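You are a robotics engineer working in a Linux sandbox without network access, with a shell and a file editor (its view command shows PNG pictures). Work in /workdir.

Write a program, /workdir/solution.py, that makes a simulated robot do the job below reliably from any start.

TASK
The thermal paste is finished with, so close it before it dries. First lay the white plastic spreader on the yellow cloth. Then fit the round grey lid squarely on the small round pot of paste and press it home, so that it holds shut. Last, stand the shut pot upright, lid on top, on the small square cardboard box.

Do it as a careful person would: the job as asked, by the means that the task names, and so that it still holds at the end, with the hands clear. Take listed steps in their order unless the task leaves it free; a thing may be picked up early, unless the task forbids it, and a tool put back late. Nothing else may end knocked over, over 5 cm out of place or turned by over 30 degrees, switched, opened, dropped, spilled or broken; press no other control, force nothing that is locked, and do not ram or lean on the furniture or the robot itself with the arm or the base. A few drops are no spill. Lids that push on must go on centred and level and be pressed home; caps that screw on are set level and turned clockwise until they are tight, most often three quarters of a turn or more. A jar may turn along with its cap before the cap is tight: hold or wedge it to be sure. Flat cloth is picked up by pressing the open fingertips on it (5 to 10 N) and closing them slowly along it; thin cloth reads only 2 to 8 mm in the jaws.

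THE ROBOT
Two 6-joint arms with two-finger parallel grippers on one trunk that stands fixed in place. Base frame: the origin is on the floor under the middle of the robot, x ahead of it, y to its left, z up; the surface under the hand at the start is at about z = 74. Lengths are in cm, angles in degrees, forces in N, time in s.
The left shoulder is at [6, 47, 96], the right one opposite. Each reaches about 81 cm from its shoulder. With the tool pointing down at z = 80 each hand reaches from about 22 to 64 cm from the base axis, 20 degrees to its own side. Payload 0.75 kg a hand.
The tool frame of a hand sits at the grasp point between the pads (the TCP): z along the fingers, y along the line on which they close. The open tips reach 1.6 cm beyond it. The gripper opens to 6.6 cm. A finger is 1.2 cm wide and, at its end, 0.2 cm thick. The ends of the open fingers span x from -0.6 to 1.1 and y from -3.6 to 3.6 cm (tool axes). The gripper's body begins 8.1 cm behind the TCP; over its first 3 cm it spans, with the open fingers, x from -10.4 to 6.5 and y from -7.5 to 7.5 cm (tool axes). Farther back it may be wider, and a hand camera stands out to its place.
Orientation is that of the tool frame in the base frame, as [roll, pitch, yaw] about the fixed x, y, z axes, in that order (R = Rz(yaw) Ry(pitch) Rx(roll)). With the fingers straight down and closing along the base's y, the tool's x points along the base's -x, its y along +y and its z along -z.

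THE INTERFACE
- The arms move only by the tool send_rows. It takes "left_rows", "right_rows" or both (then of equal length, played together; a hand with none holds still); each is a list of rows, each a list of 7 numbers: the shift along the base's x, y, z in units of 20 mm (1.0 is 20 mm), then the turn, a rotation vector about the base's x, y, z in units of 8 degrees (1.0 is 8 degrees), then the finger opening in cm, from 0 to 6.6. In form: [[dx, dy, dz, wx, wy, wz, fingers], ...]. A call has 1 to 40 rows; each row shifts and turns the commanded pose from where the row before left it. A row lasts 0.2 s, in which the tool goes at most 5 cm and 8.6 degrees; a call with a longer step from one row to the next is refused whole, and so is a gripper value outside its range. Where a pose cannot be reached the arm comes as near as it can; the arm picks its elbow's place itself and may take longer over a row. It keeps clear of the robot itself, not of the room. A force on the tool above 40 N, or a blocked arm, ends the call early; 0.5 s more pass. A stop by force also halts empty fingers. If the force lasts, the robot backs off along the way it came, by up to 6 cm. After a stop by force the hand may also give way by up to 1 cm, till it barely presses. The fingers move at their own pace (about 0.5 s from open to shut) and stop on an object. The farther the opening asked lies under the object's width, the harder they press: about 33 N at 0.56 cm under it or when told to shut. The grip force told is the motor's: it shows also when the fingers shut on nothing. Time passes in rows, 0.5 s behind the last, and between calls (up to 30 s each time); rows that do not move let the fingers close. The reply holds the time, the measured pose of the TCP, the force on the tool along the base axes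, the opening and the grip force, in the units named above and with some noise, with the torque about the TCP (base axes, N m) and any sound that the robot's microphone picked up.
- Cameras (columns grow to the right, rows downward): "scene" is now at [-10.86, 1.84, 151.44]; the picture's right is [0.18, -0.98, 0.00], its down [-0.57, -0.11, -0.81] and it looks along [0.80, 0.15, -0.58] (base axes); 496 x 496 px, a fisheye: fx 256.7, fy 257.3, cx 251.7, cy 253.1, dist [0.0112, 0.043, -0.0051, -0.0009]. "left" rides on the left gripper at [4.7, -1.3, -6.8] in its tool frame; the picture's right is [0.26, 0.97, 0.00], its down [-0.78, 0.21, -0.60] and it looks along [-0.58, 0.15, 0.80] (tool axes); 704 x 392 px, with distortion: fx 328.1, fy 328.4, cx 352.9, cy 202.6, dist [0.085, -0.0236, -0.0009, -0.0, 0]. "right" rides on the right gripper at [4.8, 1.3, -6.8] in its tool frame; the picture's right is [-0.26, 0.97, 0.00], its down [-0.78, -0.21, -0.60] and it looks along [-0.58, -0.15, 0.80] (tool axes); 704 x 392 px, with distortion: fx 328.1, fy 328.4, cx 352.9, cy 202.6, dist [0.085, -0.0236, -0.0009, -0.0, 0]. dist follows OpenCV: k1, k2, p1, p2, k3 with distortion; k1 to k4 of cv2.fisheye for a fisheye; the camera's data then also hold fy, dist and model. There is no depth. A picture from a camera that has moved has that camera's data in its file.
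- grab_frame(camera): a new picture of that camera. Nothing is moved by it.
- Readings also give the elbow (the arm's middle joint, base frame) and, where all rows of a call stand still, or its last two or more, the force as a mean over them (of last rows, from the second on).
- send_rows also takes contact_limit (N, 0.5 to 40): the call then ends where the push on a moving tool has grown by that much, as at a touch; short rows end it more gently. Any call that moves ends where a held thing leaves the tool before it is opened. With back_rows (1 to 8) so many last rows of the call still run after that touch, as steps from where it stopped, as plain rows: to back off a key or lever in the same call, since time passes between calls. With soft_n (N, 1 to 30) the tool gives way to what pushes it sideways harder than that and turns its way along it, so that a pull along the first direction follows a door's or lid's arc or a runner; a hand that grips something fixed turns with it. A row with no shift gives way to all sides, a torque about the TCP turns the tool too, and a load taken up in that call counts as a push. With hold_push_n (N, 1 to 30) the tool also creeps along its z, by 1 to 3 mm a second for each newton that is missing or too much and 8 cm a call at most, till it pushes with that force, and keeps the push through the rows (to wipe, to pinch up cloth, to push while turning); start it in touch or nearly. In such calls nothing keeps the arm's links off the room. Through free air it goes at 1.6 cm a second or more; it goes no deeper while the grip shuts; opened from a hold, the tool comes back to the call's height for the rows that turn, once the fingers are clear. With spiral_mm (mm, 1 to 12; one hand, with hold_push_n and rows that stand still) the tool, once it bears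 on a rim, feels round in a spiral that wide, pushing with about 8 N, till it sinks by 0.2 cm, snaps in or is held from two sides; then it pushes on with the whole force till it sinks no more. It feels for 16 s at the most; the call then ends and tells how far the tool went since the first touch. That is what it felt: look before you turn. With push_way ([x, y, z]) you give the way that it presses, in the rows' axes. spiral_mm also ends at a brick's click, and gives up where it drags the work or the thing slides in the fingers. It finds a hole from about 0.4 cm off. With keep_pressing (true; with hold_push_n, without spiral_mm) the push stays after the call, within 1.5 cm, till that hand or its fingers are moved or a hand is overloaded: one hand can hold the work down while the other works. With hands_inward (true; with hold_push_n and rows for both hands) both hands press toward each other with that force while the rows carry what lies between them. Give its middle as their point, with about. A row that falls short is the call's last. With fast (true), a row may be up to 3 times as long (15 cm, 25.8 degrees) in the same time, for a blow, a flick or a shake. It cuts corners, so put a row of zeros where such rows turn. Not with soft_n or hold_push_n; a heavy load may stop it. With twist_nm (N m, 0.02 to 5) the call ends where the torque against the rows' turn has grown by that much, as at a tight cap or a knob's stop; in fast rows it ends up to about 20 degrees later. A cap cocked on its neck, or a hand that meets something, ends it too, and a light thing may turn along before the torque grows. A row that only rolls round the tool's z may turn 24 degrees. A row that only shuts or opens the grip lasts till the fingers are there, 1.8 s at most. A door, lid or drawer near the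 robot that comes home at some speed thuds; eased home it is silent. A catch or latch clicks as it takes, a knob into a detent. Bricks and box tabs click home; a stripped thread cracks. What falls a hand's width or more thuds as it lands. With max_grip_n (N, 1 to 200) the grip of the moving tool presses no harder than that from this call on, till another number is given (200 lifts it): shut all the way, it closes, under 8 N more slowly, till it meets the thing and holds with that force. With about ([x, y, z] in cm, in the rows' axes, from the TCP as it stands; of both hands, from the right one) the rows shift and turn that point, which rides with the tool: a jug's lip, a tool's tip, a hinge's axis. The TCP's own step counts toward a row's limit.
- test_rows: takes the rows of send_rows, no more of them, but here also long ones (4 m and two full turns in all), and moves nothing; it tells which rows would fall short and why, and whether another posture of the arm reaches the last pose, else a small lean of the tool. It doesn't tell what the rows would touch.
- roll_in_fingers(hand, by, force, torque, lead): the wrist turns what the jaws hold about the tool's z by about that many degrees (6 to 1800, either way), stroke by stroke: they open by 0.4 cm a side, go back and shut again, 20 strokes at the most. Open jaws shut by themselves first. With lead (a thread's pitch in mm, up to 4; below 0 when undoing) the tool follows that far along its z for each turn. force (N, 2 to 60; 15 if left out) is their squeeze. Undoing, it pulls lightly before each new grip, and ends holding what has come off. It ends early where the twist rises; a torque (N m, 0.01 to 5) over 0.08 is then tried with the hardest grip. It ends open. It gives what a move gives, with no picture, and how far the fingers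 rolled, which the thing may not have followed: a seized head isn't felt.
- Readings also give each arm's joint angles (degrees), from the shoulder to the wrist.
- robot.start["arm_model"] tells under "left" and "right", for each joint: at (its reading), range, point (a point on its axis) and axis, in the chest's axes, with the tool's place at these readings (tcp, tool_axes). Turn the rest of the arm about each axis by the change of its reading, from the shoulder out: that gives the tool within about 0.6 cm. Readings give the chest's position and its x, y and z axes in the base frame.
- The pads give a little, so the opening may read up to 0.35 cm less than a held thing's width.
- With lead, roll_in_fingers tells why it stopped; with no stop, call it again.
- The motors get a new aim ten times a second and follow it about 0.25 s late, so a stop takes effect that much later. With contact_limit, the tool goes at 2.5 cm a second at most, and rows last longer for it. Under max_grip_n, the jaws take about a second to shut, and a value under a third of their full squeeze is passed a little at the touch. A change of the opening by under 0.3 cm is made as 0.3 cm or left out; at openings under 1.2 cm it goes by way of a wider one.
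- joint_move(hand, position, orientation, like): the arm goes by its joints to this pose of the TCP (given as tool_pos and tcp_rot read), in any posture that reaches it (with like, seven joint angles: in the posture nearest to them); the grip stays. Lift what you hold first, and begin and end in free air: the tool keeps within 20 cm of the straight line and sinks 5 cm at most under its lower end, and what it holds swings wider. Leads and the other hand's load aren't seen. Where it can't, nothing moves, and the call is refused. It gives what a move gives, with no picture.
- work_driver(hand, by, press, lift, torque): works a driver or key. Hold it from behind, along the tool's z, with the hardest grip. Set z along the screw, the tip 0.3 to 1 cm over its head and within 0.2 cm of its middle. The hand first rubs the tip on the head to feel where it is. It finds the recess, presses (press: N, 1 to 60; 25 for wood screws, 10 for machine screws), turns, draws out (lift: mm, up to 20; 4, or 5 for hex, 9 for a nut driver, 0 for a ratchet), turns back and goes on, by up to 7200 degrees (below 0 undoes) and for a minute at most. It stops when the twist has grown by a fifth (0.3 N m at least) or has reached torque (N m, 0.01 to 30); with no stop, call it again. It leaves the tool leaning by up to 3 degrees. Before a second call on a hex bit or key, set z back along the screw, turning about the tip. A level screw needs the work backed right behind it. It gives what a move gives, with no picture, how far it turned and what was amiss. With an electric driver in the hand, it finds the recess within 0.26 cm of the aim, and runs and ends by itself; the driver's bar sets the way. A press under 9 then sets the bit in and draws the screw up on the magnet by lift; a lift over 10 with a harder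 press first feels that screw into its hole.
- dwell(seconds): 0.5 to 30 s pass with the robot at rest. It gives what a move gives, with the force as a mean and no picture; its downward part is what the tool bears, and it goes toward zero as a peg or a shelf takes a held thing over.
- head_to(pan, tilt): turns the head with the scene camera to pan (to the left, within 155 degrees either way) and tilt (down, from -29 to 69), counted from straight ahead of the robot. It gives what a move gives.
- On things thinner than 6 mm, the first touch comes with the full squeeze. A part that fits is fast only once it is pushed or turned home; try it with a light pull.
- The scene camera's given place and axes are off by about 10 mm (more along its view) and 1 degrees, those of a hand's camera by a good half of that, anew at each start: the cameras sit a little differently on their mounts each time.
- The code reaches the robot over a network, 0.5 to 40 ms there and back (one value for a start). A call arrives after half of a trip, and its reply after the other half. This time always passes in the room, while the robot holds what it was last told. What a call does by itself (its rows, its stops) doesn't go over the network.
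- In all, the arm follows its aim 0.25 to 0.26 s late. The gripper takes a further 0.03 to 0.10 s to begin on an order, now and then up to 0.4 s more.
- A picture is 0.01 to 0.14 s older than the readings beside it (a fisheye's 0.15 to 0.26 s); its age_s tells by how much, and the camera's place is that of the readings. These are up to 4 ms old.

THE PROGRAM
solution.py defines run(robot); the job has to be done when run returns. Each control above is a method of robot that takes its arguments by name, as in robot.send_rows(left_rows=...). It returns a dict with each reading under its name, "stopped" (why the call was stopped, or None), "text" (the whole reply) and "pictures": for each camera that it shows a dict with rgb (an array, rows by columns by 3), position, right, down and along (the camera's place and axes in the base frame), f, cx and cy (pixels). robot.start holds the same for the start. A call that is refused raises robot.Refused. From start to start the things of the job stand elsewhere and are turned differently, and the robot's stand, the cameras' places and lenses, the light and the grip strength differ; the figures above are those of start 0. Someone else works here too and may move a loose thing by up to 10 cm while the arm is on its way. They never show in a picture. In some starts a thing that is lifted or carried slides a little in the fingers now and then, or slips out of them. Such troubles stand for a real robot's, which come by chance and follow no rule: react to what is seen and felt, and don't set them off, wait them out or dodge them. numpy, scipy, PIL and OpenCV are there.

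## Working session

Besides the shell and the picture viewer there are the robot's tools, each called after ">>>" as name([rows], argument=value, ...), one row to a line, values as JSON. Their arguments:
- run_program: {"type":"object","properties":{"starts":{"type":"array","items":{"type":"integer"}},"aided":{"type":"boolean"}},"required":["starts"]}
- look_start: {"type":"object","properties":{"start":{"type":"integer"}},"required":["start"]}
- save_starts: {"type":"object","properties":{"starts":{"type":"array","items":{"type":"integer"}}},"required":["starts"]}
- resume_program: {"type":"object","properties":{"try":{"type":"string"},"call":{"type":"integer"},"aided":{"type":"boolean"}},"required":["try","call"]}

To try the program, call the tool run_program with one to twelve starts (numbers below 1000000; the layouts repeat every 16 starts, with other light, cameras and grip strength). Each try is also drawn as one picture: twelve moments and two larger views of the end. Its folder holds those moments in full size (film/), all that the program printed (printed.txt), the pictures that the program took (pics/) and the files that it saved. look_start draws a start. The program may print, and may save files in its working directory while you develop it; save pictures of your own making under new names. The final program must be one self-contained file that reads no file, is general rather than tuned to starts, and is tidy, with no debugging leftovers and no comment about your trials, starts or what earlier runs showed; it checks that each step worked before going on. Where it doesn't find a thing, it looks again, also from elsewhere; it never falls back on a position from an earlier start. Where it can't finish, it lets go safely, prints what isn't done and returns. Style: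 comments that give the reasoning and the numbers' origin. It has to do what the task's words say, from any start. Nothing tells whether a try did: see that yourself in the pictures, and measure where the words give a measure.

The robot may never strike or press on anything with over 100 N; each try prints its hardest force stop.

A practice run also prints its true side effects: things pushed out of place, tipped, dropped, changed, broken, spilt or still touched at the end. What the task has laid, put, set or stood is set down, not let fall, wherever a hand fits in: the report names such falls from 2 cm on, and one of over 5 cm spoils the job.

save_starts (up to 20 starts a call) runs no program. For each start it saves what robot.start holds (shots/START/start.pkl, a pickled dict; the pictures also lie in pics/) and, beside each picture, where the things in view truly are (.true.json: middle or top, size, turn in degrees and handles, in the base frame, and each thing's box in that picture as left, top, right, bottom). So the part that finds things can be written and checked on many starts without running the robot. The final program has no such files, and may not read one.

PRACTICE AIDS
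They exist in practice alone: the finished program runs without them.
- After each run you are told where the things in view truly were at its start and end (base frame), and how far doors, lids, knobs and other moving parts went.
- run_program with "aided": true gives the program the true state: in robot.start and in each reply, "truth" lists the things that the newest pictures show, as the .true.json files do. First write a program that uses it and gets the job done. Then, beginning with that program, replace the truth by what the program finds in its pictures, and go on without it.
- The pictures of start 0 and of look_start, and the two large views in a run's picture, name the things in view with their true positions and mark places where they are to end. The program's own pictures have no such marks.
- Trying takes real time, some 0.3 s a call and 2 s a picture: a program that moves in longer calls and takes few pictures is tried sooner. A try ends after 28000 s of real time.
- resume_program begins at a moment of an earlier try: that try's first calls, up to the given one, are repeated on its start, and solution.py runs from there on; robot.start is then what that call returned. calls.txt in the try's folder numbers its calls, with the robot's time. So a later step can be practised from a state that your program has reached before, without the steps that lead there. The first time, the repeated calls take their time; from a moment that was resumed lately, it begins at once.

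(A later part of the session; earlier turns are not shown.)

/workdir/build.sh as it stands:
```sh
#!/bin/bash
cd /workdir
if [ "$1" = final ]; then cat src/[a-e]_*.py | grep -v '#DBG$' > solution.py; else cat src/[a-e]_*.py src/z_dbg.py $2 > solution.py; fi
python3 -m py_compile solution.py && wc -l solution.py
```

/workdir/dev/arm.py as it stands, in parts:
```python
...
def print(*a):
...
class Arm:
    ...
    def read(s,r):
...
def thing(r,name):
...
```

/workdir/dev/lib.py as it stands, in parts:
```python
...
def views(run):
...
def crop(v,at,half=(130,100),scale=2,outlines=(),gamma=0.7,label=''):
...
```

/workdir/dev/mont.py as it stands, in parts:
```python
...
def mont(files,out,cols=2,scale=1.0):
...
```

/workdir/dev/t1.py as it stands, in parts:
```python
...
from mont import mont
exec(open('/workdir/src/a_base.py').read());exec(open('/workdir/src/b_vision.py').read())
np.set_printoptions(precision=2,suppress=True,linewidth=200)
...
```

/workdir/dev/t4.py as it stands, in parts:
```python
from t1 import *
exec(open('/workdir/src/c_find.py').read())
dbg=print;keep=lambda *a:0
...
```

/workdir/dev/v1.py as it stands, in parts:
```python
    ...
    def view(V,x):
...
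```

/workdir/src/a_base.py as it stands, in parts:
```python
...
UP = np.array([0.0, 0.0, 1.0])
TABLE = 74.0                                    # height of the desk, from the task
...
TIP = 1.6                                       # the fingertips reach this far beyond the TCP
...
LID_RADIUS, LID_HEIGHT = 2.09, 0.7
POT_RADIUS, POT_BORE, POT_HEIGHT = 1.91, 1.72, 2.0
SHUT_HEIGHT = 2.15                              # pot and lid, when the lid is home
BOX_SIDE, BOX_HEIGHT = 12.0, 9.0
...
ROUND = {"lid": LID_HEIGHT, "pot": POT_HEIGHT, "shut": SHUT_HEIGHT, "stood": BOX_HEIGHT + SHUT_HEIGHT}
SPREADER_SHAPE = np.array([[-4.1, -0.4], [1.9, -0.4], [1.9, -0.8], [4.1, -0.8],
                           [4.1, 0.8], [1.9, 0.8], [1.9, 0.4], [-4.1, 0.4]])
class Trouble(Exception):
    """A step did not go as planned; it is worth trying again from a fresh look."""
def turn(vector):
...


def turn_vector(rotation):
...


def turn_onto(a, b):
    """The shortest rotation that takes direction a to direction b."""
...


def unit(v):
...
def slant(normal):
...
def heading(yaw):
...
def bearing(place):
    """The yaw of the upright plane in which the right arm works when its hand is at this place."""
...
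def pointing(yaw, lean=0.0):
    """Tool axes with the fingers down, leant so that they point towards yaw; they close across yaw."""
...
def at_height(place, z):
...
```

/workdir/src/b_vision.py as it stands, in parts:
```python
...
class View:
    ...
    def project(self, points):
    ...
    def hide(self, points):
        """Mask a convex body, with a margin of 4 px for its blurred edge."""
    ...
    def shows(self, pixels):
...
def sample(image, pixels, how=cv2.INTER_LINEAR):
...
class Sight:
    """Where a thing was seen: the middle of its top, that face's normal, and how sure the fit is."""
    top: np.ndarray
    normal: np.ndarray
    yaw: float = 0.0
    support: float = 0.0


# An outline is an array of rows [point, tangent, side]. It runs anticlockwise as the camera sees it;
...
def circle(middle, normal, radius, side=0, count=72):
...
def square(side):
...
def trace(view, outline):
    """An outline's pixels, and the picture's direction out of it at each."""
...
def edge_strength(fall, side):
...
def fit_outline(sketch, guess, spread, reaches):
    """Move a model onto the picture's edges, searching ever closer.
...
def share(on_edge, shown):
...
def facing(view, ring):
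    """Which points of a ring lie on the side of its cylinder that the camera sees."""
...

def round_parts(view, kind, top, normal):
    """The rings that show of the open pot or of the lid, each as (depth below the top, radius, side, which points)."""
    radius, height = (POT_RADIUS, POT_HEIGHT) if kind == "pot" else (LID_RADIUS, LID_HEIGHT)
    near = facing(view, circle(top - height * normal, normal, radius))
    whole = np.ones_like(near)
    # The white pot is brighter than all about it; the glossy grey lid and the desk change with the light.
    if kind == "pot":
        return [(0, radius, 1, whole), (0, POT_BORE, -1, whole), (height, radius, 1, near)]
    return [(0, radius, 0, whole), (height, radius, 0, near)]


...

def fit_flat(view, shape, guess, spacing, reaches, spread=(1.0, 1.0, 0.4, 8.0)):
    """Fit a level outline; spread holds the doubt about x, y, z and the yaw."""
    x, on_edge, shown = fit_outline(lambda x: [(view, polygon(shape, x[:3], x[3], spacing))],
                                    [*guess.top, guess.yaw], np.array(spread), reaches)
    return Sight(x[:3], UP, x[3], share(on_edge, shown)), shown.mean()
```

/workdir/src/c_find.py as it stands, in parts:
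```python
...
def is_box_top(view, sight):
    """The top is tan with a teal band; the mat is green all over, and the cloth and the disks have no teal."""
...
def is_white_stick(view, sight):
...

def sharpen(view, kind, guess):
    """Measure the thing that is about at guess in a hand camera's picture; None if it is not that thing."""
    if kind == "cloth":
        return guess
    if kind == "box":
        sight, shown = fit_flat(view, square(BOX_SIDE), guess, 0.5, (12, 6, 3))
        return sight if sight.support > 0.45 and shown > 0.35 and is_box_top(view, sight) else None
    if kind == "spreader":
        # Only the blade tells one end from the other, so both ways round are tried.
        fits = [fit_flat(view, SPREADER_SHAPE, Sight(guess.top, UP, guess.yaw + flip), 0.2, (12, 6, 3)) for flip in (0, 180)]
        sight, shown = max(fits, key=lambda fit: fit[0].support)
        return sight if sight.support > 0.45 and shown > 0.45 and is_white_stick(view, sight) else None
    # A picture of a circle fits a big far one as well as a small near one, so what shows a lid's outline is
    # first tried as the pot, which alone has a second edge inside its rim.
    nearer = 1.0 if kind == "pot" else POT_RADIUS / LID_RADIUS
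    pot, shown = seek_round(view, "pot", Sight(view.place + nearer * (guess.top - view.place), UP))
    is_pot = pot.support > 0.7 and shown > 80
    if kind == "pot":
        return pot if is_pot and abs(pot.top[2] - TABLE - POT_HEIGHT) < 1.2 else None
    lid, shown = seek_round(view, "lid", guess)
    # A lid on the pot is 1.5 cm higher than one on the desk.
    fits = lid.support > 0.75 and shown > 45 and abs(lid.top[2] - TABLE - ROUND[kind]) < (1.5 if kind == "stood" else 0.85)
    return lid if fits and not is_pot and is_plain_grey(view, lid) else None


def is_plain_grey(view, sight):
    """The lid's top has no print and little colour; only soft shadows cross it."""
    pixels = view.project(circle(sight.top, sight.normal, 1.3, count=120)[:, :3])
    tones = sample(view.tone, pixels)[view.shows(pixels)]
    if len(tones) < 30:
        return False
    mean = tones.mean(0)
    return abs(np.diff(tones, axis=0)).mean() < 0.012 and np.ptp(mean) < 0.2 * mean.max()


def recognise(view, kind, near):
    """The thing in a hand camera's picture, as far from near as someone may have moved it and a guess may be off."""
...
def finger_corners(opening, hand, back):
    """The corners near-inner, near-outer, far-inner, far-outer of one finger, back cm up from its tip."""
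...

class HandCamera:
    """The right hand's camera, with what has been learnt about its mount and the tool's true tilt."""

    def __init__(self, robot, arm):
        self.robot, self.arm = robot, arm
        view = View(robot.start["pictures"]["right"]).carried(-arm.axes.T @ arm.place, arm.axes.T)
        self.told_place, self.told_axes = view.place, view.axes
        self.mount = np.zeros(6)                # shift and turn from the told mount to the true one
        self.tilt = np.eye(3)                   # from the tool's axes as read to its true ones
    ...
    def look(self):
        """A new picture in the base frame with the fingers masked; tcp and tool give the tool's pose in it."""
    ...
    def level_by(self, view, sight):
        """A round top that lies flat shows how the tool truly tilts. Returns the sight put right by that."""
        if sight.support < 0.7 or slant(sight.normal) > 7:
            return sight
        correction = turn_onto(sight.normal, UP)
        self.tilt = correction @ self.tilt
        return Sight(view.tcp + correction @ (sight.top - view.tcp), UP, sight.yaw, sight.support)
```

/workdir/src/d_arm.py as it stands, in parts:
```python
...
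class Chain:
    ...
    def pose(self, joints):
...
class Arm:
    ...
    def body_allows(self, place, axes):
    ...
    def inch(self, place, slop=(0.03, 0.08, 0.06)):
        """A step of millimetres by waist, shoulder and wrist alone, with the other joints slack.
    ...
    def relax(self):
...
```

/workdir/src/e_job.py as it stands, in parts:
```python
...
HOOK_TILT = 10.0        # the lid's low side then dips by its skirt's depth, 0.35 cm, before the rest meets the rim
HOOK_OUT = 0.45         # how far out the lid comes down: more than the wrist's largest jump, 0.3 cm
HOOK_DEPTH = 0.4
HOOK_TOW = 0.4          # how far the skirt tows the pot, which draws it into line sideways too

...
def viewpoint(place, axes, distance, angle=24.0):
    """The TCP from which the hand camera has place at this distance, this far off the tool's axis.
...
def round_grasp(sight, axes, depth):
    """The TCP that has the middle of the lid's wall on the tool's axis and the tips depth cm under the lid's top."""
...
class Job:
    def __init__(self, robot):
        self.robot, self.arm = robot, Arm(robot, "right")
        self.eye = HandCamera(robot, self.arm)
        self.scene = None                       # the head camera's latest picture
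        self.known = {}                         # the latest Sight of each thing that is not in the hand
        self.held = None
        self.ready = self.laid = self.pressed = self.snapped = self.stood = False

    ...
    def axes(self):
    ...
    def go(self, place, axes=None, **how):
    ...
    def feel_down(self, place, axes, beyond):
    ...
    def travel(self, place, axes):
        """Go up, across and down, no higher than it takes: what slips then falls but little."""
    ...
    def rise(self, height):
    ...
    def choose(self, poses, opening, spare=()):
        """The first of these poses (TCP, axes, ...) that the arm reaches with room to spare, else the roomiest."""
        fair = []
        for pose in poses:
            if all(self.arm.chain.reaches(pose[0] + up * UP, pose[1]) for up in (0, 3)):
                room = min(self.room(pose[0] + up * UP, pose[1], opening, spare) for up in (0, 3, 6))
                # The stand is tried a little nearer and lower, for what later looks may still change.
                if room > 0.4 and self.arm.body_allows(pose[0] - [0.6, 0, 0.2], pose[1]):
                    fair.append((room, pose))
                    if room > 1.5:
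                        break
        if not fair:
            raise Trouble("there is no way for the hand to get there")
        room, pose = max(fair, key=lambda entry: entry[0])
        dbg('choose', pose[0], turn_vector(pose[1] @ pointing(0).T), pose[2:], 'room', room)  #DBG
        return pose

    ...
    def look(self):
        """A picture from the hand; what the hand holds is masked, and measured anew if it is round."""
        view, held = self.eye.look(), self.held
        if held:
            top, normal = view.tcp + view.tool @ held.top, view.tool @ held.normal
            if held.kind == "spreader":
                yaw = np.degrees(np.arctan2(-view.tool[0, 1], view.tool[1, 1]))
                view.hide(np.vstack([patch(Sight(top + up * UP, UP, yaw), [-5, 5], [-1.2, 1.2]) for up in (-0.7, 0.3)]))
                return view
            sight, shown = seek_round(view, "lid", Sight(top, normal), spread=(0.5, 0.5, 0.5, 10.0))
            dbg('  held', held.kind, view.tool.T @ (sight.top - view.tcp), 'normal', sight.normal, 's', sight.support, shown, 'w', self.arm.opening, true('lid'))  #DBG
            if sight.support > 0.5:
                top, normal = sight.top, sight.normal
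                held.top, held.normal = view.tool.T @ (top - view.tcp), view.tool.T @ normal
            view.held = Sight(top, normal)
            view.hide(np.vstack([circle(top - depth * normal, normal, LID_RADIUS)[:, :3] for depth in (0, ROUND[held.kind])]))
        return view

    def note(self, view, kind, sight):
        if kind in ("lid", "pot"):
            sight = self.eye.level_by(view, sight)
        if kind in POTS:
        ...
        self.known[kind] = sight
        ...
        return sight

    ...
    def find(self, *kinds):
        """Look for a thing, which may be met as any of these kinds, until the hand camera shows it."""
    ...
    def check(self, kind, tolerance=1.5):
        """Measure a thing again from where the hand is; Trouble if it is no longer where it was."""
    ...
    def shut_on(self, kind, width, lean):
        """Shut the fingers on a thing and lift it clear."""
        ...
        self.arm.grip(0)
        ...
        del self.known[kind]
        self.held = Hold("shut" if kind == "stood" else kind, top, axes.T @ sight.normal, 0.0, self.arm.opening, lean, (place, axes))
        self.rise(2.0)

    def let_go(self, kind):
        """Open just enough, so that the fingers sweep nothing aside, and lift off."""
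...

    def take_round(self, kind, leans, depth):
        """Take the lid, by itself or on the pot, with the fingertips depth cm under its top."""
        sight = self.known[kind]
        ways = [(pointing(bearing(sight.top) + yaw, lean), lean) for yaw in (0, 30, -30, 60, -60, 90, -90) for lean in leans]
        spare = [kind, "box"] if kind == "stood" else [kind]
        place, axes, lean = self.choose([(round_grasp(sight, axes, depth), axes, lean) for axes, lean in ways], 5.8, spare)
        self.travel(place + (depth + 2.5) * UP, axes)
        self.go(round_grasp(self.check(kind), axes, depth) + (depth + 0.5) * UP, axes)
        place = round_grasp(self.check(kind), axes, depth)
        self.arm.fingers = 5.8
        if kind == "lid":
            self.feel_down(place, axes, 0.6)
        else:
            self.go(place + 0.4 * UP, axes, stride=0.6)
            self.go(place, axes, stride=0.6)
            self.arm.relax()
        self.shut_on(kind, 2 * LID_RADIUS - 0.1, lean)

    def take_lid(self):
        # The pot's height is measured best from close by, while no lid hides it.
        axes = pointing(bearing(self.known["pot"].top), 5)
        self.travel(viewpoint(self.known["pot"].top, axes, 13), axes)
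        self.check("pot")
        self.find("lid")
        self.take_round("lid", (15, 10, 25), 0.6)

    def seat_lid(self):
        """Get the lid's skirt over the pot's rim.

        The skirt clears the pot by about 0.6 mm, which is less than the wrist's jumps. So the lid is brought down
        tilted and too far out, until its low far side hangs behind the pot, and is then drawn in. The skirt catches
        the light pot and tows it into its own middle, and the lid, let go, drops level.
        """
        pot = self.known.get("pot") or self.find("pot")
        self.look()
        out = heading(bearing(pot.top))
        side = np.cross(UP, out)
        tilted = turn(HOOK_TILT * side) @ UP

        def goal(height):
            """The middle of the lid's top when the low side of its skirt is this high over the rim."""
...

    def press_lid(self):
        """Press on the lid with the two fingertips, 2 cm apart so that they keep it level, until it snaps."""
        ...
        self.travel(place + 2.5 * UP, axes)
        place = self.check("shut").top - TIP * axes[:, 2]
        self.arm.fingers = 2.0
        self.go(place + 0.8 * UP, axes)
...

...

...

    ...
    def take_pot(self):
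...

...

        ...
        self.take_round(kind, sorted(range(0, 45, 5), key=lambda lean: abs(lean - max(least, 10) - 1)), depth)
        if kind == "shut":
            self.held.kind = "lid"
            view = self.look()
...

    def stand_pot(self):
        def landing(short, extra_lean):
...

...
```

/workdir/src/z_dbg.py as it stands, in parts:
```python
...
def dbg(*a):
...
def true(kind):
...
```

View /workdir/pics/m.png

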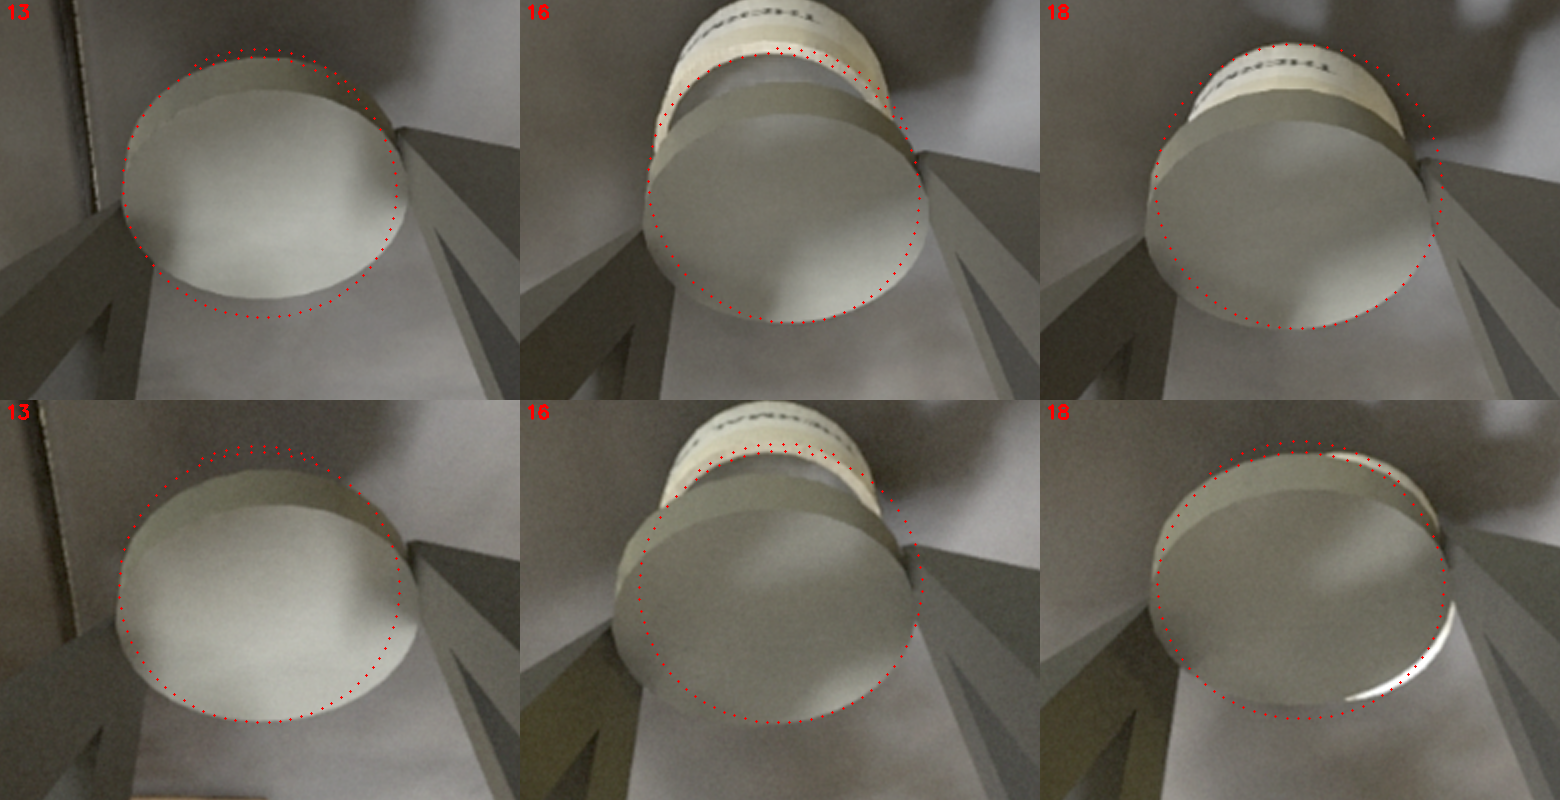

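```bash
cd /workdir && python3 - <<'EOF'
p='src/b_vision.py'; s=open(p).read()
a=s.index('def round_parts'); b=s.index('def fit_flat')
s=s[:a]+'''def round_rings(view, kind, guess):
    """A function that draws the rings that show, about as at guess, of the lid or of the open pot."""
    radius, height = (POT_RADIUS, POT_HEIGHT) if kind == "pot" else (LID_RADIUS, LID_HEIGHT)
    near = facing(view, circle(guess.top - height * guess.normal, guess.normal, radius))

    def draw(top, normal):
        # The white pot is brighter than all about it; the glossy grey lid and the desk change with the light.
        side = int(kind == "pot")
        rings = [circle(top, normal, radius, side), circle(top - height * normal, normal, radius, side)[near]]
        return np.vstack(rings + [circle(top, normal, POT_BORE, -1)] * side)
    return draw


def fit_round(view, kind, guess, spread):
    """Fit a round thing; spread holds the doubt about x, y, z and the tilt. A circle of known size gives all."""
    draw = round_rings(view, kind, guess)

    def normal(x):
        return turn([x[3], x[4], 0]) @ guess.normal

    x, on_edge, shown = fit_outline(lambda x: [(view, draw(x[:3], normal(x)))], [*guess.top, 0, 0],
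                                    np.array([*spread, spread[3]]), (2.5, 2, 1.5, 1.5))
    return Sight(x[:3], normal(x), 0.0, share(on_edge, shown), shown.sum())


def seek_round(view, kind, guess, spread=(1.0, 1.0, 0.7, 4.0), normals=()):
    """Like fit_round, from a rougher guess. The rings lie so close together that a fit could catch on the wrong
    one, so first all shifts within 0.8 cm are tried in the picture, all these normals, and all sizes unless z is known."""
    height_known = spread[2] < 0.3
    middle = view.project(guess.top)
    per_cm = (view.project(guess.top + 0.1 * view.axes.T[:2]) - middle) / 0.1
    span = np.arange(0, 0.8 * per_cm[0, 0], 1.5)
    shifts = np.stack(np.meshgrid(*[np.r_[-span[:0:-1], span]] * 2), -1).reshape(-1, 1, 2)
    trials = []
    for normal in [guess.normal, *normals]:
        outline = round_rings(view, kind, Sight(guess.top, normal))(guess.top, normal)[::2]
        pixels, outward = trace(view, outline)
        for size in (1.0,) if height_known else np.arange(0.91, 1.1, 0.03):
            spots = middle + size * (pixels - middle) + shifts
            fall = sample(view.tone, spots - 1.2 * outward) - sample(view.tone, spots + 1.2 * outward)
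            scores = (np.tanh(edge_strength(fall, outline[:, 6]) / 0.04) * view.shows(spots)).sum(1)
            trials.append((scores.max(), normal, size, shifts[scores.argmax(), 0]))
    _, normal, size, shift = max(trials, key=lambda trial: trial[0])
    ray = guess.top + view.axes[:, :2] @ np.linalg.solve(per_cm.T, shift) - view.place
    length = (guess.top[2] - view.place[2]) / ray[2] if height_known else 1 / size
    sight = fit_round(view, kind, Sight(view.place + length * ray, normal), spread)
    # Which part of the wall shows depends on the fit, so a second round settles it.
    return sight if height_known else fit_round(view, kind, sight, spread)


'''+s[b:]
s=s.replace('''    """Where a thing was seen: the middle of its top, that face's normal, and how sure the fit is."""
    top: np.ndarray
    normal: np.ndarray
    yaw: float = 0.0
    support: float = 0.0
''','''    """Where a thing was seen: the middle of its top, that face's normal, and how sure the fit is."""
    top: np.ndarray
    normal: np.ndarray
    yaw: float = 0.0
    support: float = 0.0                        # the share of the outline in view that lies on edges
    shown: int = 0                              # how many of the outline's points are in view
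''')
s=s.replace("    return Sight(x[:3], UP, x[3], share(on_edge, shown)), shown.mean()","    return Sight(x[:3], UP, x[3], share(on_edge, shown), shown.sum())")
open(p,'w').write(s)

p='src/c_find.py'; s=open(p).read()
a=s.index('def sharpen'); b=s.index('def is_plain_grey')
s=s[:a]+'''def sharpen(view, kind, guess):
    """Measure the thing that is about at guess in a hand camera's picture; None if it is not that thing."""
    if kind == "cloth":
        return guess
    if kind == "box":
        sight = fit_flat(view, square(BOX_SIDE), guess, 0.5, (12, 6, 3))
        return sight if sight.support > 0.45 and sight.shown > 33 and is_box_top(view, sight) else None
    if kind == "spreader":
        # Only the blade tells one end from the other, so both ways round are tried.
        fits = [fit_flat(view, SPREADER_SHAPE, Sight(guess.top, UP, guess.yaw + flip), 0.2, (12, 6, 3)) for flip in (0, 180)]
        sight = max(fits, key=lambda fit: fit.support)
        return sight if sight.support > 0.45 and sight.shown > 44 and is_white_stick(view, sight) else None
    # A picture of a circle fits a big far one as well as a small near one, so what shows a lid's outline is
    # first tried as the pot, which alone has a second edge inside its rim.
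    nearer = 1.0 if kind == "pot" else POT_RADIUS / LID_RADIUS
    pot = seek_round(view, "pot", Sight(view.place + nearer * (guess.top - view.place), UP))
    is_pot = pot.support > 0.7 and pot.shown > 80
    if kind == "pot" or is_pot:
        return pot if kind == "pot" and is_pot and abs(pot.top[2] - TABLE - POT_HEIGHT) < 1.2 else None
    lid = seek_round(view, "lid", guess)
    if lid.support > 0.5 and (lid.support < 0.85 or slant(lid.normal) > 4):
        # It may lean on the pot, which tilts it by up to 40 degrees.
        normals = [turn(tilt * heading(yaw)) @ UP for tilt in (10, 20, 30, 40) for yaw in range(0, 360, 600 // tilt)]
        lid = seek_round(view, "lid", lid, (1.0, 1.0, 0.7, 8.0), [UP, *normals])
    # A lid on the pot is 1.5 cm higher than one on the desk. The box is near the camera, but farther from the shoulder.
    fits = lid.support > 0.7 and lid.shown > 55 and abs(lid.top[2] - TABLE - ROUND[kind]) < (1.5 if kind == "stood" else 0.85)
    return lid if fits and is_plain_grey(view, lid) else None


'''+s[b:]
s=s.replace("sight.yaw, sight.support)","sight.yaw, sight.support, sight.shown)")
s=s.replace('''class HandCamera:''','''def held_lid(view, guess):
    """The lid in the fingers. It may have slid along them, or pivoted about the line on which they close."""
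    spread = (0.3, 0.3, 0.3, 5.0)
    sight = fit_round(view, "lid", guess, spread)
    if sight.support < 0.8:
        normals = [turn(pitch * view.tool[:, 1]) @ guess.normal for pitch in range(-42, 43, 7)]
        other = seek_round(view, "lid", guess, spread, normals)
        if other.support > sight.support + 0.1:
            return other
    return sight


class HandCamera:''')
open(p,'w').write(s)
EOF
cd dev && cat > r2.py <<'EOF'
from lib import *
import time
ims=[]
for run,ns,hs in (('011_start9',(8,10,11,12,19,20),range(13,19)),('012_start0',(8,10,11,12,19,20,21),range(13,19)),('012_start3',(8,9),())):
    vs=views(run)
    for n in ns:
        v=vs[n]; t=time.time()
        out=f'{run} {n}'
        for k in ('pot','lid','shut'):
            s=recognise(v,k,v.tcp)
            if s: out+=f' | {k} {s.top} n {np.degrees(s.normal[:2])} s {s.support:.2f}'
        print(out,'%.1fs'%(time.time()-t))
    for n in hs:
        v=vs[n]; v.free=np.ones_like(v.free); t=time.time()
        for hand in (-1,1): v.hide(v.tcp+np.vstack([finger_corners(4.17,hand,b) for b in (0,3,5,6.5)])@v.tool.T)
        g=Sight(v.tcp+v.tool@[0.2,0,1.2],v.tool@turn([0,-15,0])@[0,0,-1])
        s=held_lid(v,g)
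        print(run,n,'held',v.tool.T@(s.top-v.tcp),np.degrees(v.tool.T@s.normal)[:2],round(s.support,2),s.shown,'%.1fs'%(time.time()-t))
        o=round_rings(v,'lid',s)(s.top,s.normal)
        if n in (13,16,18): ims.append(crop(v,v.project(s.top),outlines=[(o,(0,0,255))],label=n))
mont(ims,'/workdir/pics/m.png',3,0.7)
EOF
python3 r2.py
```

```text
011_start9 8 | pot [ 37.58 -26.21  76.  ] n [0.83 0.34] s 0.93 | lid [ 45.92 -28.73  74.59] n [1.01 0.32] s 0.92 | shut [ 37.28 -26.24  75.45] n [-27.16  18.01] s 0.79 1.5s
011_start9 10 | lid [ 46.38 -28.8   74.81] n [-0.78 -1.39] s 0.93 0.5s
011_start9 11 | lid [ 46.32 -29.01  74.72] n [-0.04  1.42] s 0.99 1.9s
011_start9 12 | lid [ 46.35 -28.93  74.71] n [0.08 0.1 ] s 1.00 1.3s
011_start9 19 | shut [ 37.68 -26.43  76.37] n [-0.1  -0.54] s 0.95 1.8s
011_start9 20 | shut [ 36.3  -24.83  76.25] n [-0.11 -0.44] s 0.89 2.8s
011_start9 13 held [-0.03  0.    1.06] [-14.82  -0.36] 0.95 80 0.4s
011_start9 14 held [-0.04 -0.    1.08] [-14.59  -0.33] 0.94 80 0.4s
011_start9 15 held [-0.04  0.    1.08] [-14.7   -0.38] 0.95 79 0.4s
011_start9 16 held [0.18 0.08 1.14] [-6.38 -0.77] 0.66 79 0.4s
011_start9 17 held [0.18 0.07 1.15] [-6.25 -0.93] 0.63 79 0.4s
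011_start9 18 held [-0.03  0.    1.07] [-14.83  -0.19] 0.98 81 0.4s
012_start0 8 | pot [ 34.01 -22.56  76.01] n [-1.75  1.84] s 0.97 | lid [ 37.06 -33.92  74.93] n [-2.12  2.5 ] s 1.00 0.6s
012_start0 10 | pot [ 33.61 -22.5   75.99] n [-0.53 -0.54] s 0.96 | lid [ 36.57 -33.79  74.76] n [-1.21  0.05] s 1.00 1.4s
012_start0 11 | lid [ 36.19 -33.39  74.79] n [ 0.24 -0.6 ] s 0.97 1.9s
012_start0 12 | lid [ 36.24 -33.38  74.75] n [-0.14 -0.02] s 1.00 3.4s
012_start0 19 | shut [ 32.2  -23.57  75.93] n [-9.08  1.66] s 0.94 2.7s
012_start0 20 | shut [ 31.8  -23.41  75.88] n [-22.06 -14.69] s 0.99 2.3s
012_start0 21 | shut [ 31.73 -23.39  75.82] n [-25.75 -21.56] s 0.97 4.7s
012_start0 13 held [-0.07  0.    1.07] [-14.53  -0.15] 0.95 80 0.4s
012_start0 14 held [-0.06  0.01  1.04] [-14.81   0.48] 0.89 80 0.5s
012_start0 15 held [-0.07  0.01  1.06] [-14.64   0.13] 0.94 79 0.5s
012_start0 16 held [0.12 0.06 1.22] [-5.59 -1.47] 0.62 79 0.5s
012_start0 17 held [-0.15 -0.07  1.56] [-18.6    0.42] 0.64 85 0.5s
012_start0 18 held [-0.07 -0.    1.08] [-14.9    0.37] 0.95 80 0.4s
012_start3 8 | pot [ 45.39 -24.74  76.12] n [-1.55 -1.  ] s 0.98 | lid [ 46.33 -33.2   74.61] n [-2.28 -1.04] s 0.90 1.3s
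012_start3 9 | pot [ 45.22 -24.89  76.16] n [-1.07 -0.26] s 0.98 | lid [ 46.14 -33.39  74.75] n [-0.89 -0.19] s 1.00 2.0s
```

View /workdir/pics/m.png

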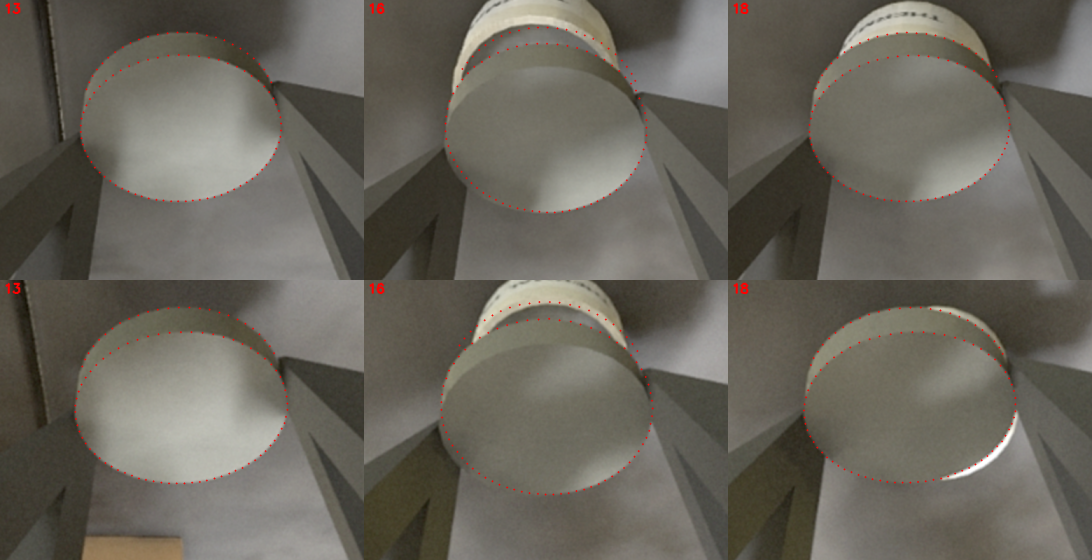

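```bash
cd /workdir && python3 - <<'EOF'
p='src/b_vision.py'; s=open(p).read()
a=s.index('    trials = []\n'); b=s.index('def fit_flat')
s=s[:a]+'''    sizes = (1.0,) if height_known else np.arange(0.91, 1.1, 0.03)
    trials = []
    for normal in [guess.normal, *normals]:
        outline = round_rings(view, kind, Sight(guess.top, normal))(guess.top, normal)[::2]
        pixels, outward = trace(view, outline)
        scores = []
        for size in sizes:
            spots = middle + size * (pixels - middle) + shifts
            fall = sample(view.tone, spots - 1.2 * outward) - sample(view.tone, spots + 1.2 * outward)
            scores.append((np.tanh(edge_strength(fall, outline[:, 6]) / 0.03) * view.shows(spots)).sum(1))
        size, shift = np.unravel_index(np.argmax(scores), np.shape(scores))
        ray = guess.top + view.axes[:, :2] @ np.linalg.solve(per_cm.T, shifts[shift, 0]) - view.place
        length = (guess.top[2] - view.place[2]) / ray[2] if height_known else 1 / sizes[size]
        trials.append(Sight(view.place + length * ray, normal, 0.0, np.max(scores)))
    best = sorted(trials, key=lambda trial: -trial.support)[:5]
    sight = max((fit_round(view, kind, trial, spread) for trial in best), key=lambda fit: fit.support)
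    # Which part of the wall shows depends on the fit, so a second round settles it.
    return sight if height_known else fit_round(view, kind, sight, spread)


'''+s[b:]
open(p,'w').write(s)
p='src/c_find.py'; s=open(p).read()
s=s.replace('''    nearer = 1.0 if kind == "pot" else POT_RADIUS / LID_RADIUS
    pot = seek_round(view, "pot", Sight(view.place + nearer * (guess.top - view.place), UP))
''','''    ray = guess.top - view.place
    length = 1.0 if kind == "pot" else (TABLE + POT_HEIGHT - view.place[2]) / ray[2]
    pot = seek_round(view, "pot", Sight(view.place + length * ray, UP))
''')
s=s.replace("range(-42, 43, 7)","range(-40, 41, 5)")
open(p,'w').write(s)
EOF
cd dev && python3 r2.py | cut -c1-170
```

```text
011_start9 8 | pot [ 37.58 -26.21  76.  ] n [0.83 0.34] s 0.93 | lid [ 45.92 -28.73  74.59] n [1.01 0.32] s 0.92 1.5s
011_start9 10 | lid [ 46.38 -28.8   74.81] n [-0.78 -1.39] s 0.93 0.5s
011_start9 11 | lid [ 46.32 -29.01  74.72] n [-0.04  1.42] s 0.99 1.9s
011_start9 12 | lid [ 46.35 -28.93  74.71] n [0.08 0.1 ] s 1.00 1.3s
011_start9 19 | shut [ 37.68 -26.43  76.37] n [-0.1  -0.54] s 0.95 1.9s
011_start9 20 | shut [ 36.3  -24.83  76.25] n [-0.11 -0.44] s 0.89 2.9s
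011_start9 13 held [-0.03  0.    1.06] [-14.87  -0.29] 0.95 80 0.6s
011_start9 14 held [-0.04 -0.    1.08] [-14.61  -0.23] 0.94 80 0.6s
011_start9 15 held [-0.04  0.    1.08] [-14.65  -0.38] 0.94 79 0.6s
011_start9 16 held [-0.03  0.    1.08] [-14.64  -0.21] 0.94 79 0.6s
011_start9 17 held [-0.04 -0.    1.08] [-14.66  -0.3 ] 0.94 81 0.6s
011_start9 18 held [-0.03  0.    1.07] [-14.8   -0.22] 0.96 81 0.6s
012_start0 8 | pot [ 34.01 -22.56  76.01] n [-1.75  1.84] s 0.97 | lid [ 37.06 -33.92  74.93] n [-2.12  2.5 ] s 1.00 0.6s
012_start0 10 | pot [ 33.61 -22.5   75.99] n [-0.53 -0.54] s 0.96 | lid [ 36.57 -33.79  74.76] n [-1.21  0.05] s 1.00 2.8s
012_start0 11 | lid [ 36.19 -33.39  74.79] n [ 0.24 -0.6 ] s 0.97 2.2s
012_start0 12 | lid [ 36.24 -33.38  74.75] n [-0.14 -0.02] s 1.00 3.7s
012_start0 19 | shut [ 32.2  -23.57  75.93] n [-9.08  1.66] s 0.94 3.2s
012_start0 20 | shut [ 31.79 -23.41  75.89] n [-22.7  -13.65] s 1.00 2.6s
012_start0 21 | shut [ 31.73 -23.39  75.82] n [-25.75 -21.56] s 0.97 5.2s
012_start0 13 held [-0.06  0.01  1.06] [-14.62  -0.07] 0.95 80 0.7s
012_start0 14 held [-0.06  0.01  1.04] [-14.89   0.54] 0.89 80 0.7s
012_start0 15 held [-0.07  0.    1.07] [-14.64   0.16] 0.94 80 0.7s
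012_start0 16 held [-0.06  0.01  1.05] [-14.82   0.03] 0.94 78 0.7s
012_start0 17 held [-0.07  0.    1.08] [-14.72   0.07] 0.85 80 0.7s
012_start0 18 held [-0.07 -0.    1.08] [-14.95   0.35] 0.95 80 0.7s
012_start3 8 | pot [ 45.39 -24.74  76.12] n [-1.6  -1.03] s 0.98 | lid [ 46.33 -33.2   74.61] n [-2.28 -1.04] s 0.90 1.4s
012_start3 9 | pot [ 45.22 -24.89  76.16] n [-1.07 -0.26] s 0.98 | lid [ 46.14 -33.39  74.75] n [-0.89 -0.19] s 1.00 2.2s
```

```bash
cd /workdir && python3 - <<'EOF'
p='src/c_find.py'; s=open(p).read()
s=s.replace('''class HandCamera:''','''def foot_shows(view, lid):
    """Whether the near edge of the pot's foot shows where it must if the pot hangs from this lid."""
    foot = circle(lid.top - SHUT_HEIGHT * lid.normal, lid.normal, POT_RADIUS)
    pixels, outward = trace(view, foot[facing(view, foot)])
    shown = view.shows(pixels - 3 * outward)
    fall = sample(view.tone, pixels - 3 * outward) - sample(view.tone, pixels + 3 * outward)
    dbg('  foot', share((edge_strength(fall, 0) > 0.03) & shown, shown), shown.sum())  #DBG
    return share((edge_strength(fall, 0) > 0.03) & shown, shown) > 0.5


class HandCamera:''')
open(p,'w').write(s)

p='src/e_job.py'; s=open(p).read()
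s=s.replace("HOOK_DEPTH = 0.4\n","HOOK_DEPTH = 0.38\n")
s=s.replace('''                # The stand is tried a little nearer and lower, for what later looks may still change.
                if room > 0.4 and self.arm.body_allows(pose[0] - [0.6, 0, 0.2], pose[1]):''','''                # The robot keeps its commands clear of its stand, and they lead the hand by up to a centimetre.
                if room > 0.4 and self.arm.body_allows(pose[0] - [1.0, 0, 1.0], pose[1]):''')
a=s.index('            sight, shown = seek_round(view, "lid", Sight(top'); b=s.index('    def note')
s=s[:a]+'''            sight = held_lid(view, Sight(top, normal))
            dbg('  held', held.kind, view.tool.T @ (sight.top - view.tcp), np.degrees(view.tool.T @ sight.normal)[:2], 's', sight.support, sight.shown, 'w', self.arm.opening, true('lid'))  #DBG
            if sight.support > 0.6:
                top, normal = sight.top, sight.normal
                held.top, held.normal = view.tool.T @ (top - view.tcp), view.tool.T @ normal
            view.held = Sight(top, normal)
            view.hide(np.vstack([circle(top - depth * normal, normal, LID_RADIUS)[:, :3] for depth in (0, ROUND[held.kind])]))
        return view

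'''+s[b:]
s=s.replace('''    normal: np.ndarray
    yaw: float
    width: float''','''    normal: np.ndarray
    width: float''').replace("axes.T @ sight.normal, 0.0, self.arm.opening","axes.T @ sight.normal, self.arm.opening")
s=s.replace('''        self.held = None
        self.ready =''','''        self.held = self.lid_rest = None        # a Hold, and where the lid last lay on the desk
        self.hook_depth = HOOK_DEPTH
        self.ready =''')
a=s.index('    def take_round'); b=s.index('    def press_lid')
s=s[:a]+'''    def take_round(self, kind, leans, depth):
        """Take the lid, by itself or on the pot, with the fingertips depth cm under its top."""
        def plan(sight):
            ways = [(pointing(bearing(sight.top) + hand * yaw, lean), lean)
                    for yaw in range(0, 151, 30) for hand in (1, -1) for lean in leans]
            # A tilted lid is taken across its level diameter; steps of 30 degrees come within 9 of that.
            poses = [(round_grasp(sight, axes, depth), axes, lean) for axes, lean in ways if abs(axes[:, 1] @ sight.normal) < 0.16]
            return self.choose(poses, 5.8, [kind, "box"] if kind == "stood" else [kind])

        place, axes, lean = plan(self.known[kind])
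        self.travel(place + (depth + 2.5) * UP, axes)
        sight = self.check(kind)
        if abs(axes[:, 1] @ sight.normal) > 0.2:
            place, axes, lean = plan(sight)
            self.travel(place + (depth + 2.5) * UP, axes)
            sight = self.check(kind)
        # Of a tilted lid, one side stands higher than the middle.
        self.go(round_grasp(sight, axes, depth) + (depth + 0.5 + np.hypot(*sight.normal[:2])) * UP, axes)
        place = round_grasp(self.check(kind), axes, depth)
        self.arm.fingers = 5.8
        if place[2] - TIP < TABLE + 0.9 and kind == "lid":
            self.feel_down(place, axes, 0.6)
        else:
            self.go(place + 0.4 * UP, axes, stride=0.6)
            self.go(place, axes, stride=0.6)
            self.arm.relax()
        self.shut_on(kind, 2 * LID_RADIUS - 0.1, lean)

    def take_lid(self):
        # The pot's height is measured best from close by, while no lid hides it.
        axes = pointing(bearing(self.known["pot"].top), 5)
        self.travel(viewpoint(self.known["pot"].top, axes, 13), axes)
        self.check("pot")
        self.lid_rest = self.find("lid").top
        self.take_round("lid", (15, 10, 25), 0.6)

    def lay_lid_aside(self):
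        """Set the lid down where it last lay, but a lid's width from the pot, so that it can be taken anew."""
        pot = self.known["pot"].top
        away = (self.lid_rest - pot) * [1, 1, 0]
        rest = at_height(pot + unit(away) * max(np.linalg.norm(away), 4 * LID_RADIUS), TABLE + LID_HEIGHT)
        ways = [pointing(bearing(rest), lean) for lean in range(-20, 36, 5)]
        ways.sort(key=lambda axes: slant(axes @ self.held.normal))
        place, axes = self.choose([(rest - axes @ self.held.top, axes) for axes in ways], 5.8)
        self.travel(place + 2.5 * UP, axes)
        self.feel_down(place + 1.0 * UP, axes, 2.0)
        self.let_go("lid")

    def seat_lid(self):
        """Get the lid's skirt over the pot's rim.

        The skirt clears the pot by about 0.6 mm, which is less than the wrist's jumps. So the lid is brought down
        tilted and too far out, until its low far side hangs behind the pot, and is then drawn in. The skirt catches
        the light pot and tows it into its own middle, and the lid, let go, drops level.
        """
        self.look()
        pot = self.known.get("pot") or self.find("pot")
        out = heading(bearing(pot.top))
        side = np.cross(UP, out)
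        tilted = turn(HOOK_TILT * side) @ UP

        def goal(height):
            """The middle of the lid's top when the low side of its skirt is this high over the rim."""
            skirt = pot.top + HOOK_OUT * out + (height + POT_RADIUS * np.sin(np.radians(HOOK_TILT))) * UP
            return skirt + LID_HEIGHT * tilted

        def look_below(guess):
            view = self.look()
            sight = seek_round(view, "pot", guess, (0.5, 0.5, 0.1, 0.3))
            dbg('  pot below', sight.top, 's', sight.support, sight.shown, 'lid off', (view.held.top - goal(0) + pot.top - sight.top) @ np.array([out, side, UP]).T, 'tilt', turn_vector(turn_onto(UP, view.held.normal)) @ np.array([out, side, UP]).T, true('pot'), true('lid'))  #DBG
            return view, Sight(sight.top, UP) if sight.support > 0.6 and sight.shown > 12 else None

        for height, move in ((2.2, self.travel), (1.0, self.go)):
            # The camera sees past the lid to the pot only while the lid faces away from it, as when it was taken.
            if not 0 < np.degrees(-self.held.normal[0]) < 32 or abs(self.held.normal[1]) > 0.15 or abs(self.held.top[0]) > 1.2:
                self.lay_lid_aside()
                raise Trouble("the lid sat crooked in the fingers")
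            axes = pointing(bearing(pot.top), 5)
            axes = turn_onto(axes @ self.held.normal, tilted) @ axes
            move(goal(height) - axes @ self.held.top, axes)
            view, pot = look_below(pot)
            if not pot:
                self.find("pot")
                raise Trouble("the pot was not under the lid")
        for height in (0.3, -self.hook_depth):
            place = view.tcp + goal(height) - view.held.top
            for _ in range(8):
                self.arm.inch(np.maximum(place, [-np.inf, -np.inf, self.arm.place[2] - 0.3]))
                miss = place - self.arm.place
                if miss[2] > -0.07 and (height < 0 or abs(miss @ side) < 0.04 and abs(miss @ out) < 0.15):
                    break
            view, pot = look_below(pot)
            if not pot or np.linalg.norm(view.held.top - goal(height)) > 0.45:
                raise Trouble("the lid did not come down at the pot's rim")
        self.known["pot"] = pot
        place = self.arm.place - ((view.held.top - goal(0)) @ out + HOOK_OUT + HOOK_TOW) * out
        for _ in range(3):
            self.arm.inch(place, slop=(1, 1, 0.15))
            if (self.arm.place - place) @ out < 0.15:
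                break
        view, pot = look_below(Sight(pot.top - HOOK_TOW * out, UP))
        if pot and np.linalg.norm((view.held.top - LID_HEIGHT * view.held.normal - pot.top)[:2]) > 0.25:
            self.hook_depth = min(self.hook_depth + 0.12, HOOK_DEPTH + 0.25)
            raise Trouble("the lid's skirt did not catch the pot")
        del self.known["pot"]
        self.let_go("shut")
        self.pressed = self.snapped = False
        dbg('released', true('pot'), true('lid'))  #DBG

'''+s[b:]
s=s.replace('''        place = self.check("shut").top - TIP * axes[:, 2]
        self.arm.fingers = 2.0''','''        lid = self.check("shut")
        if slant(lid.normal) > 3:
            self.pressed = True
            raise Trouble("the lid lies crooked on the pot")
        place = lid.top - TIP * axes[:, 2]
        self.arm.fingers = 2.0''')
a=s.index('        if kind == "shut":\n            self.held.kind = "lid"'); b=s.index('    def stand_pot')
s=s[:a]+'''        self.rise(1.5)
        self.held.kind = "lid"
        view = self.look()
        left = recognise(view, "pot", pot.top)
        dbg('  left behind?', left, foot_shows(view, view.held), true('pot'), true('lid'))  #DBG
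        if left:
            self.note(view, "pot", left)
        if left or not (self.snapped or slant(pot.normal) < 3 and foot_shows(view, view.held)):
            raise Trouble("the lid came off the pot")
        self.held.kind, self.snapped = "shut", True

'''+s[b:]
open(p,'w').write(s)
EOF
./build.sh
cat > dev/log.sh <<'EOF'
#!/bin/bash
# usage: log.sh run [extra grep -v pattern]
grep -v "  pic\| inch\| feel${2:+\\|$2}" /workdir/runs/$1/dbg.txt | cut -c1-${W:-210}
EOF
chmod +x dev/log.sh
```

```text
1327 solution.py
```

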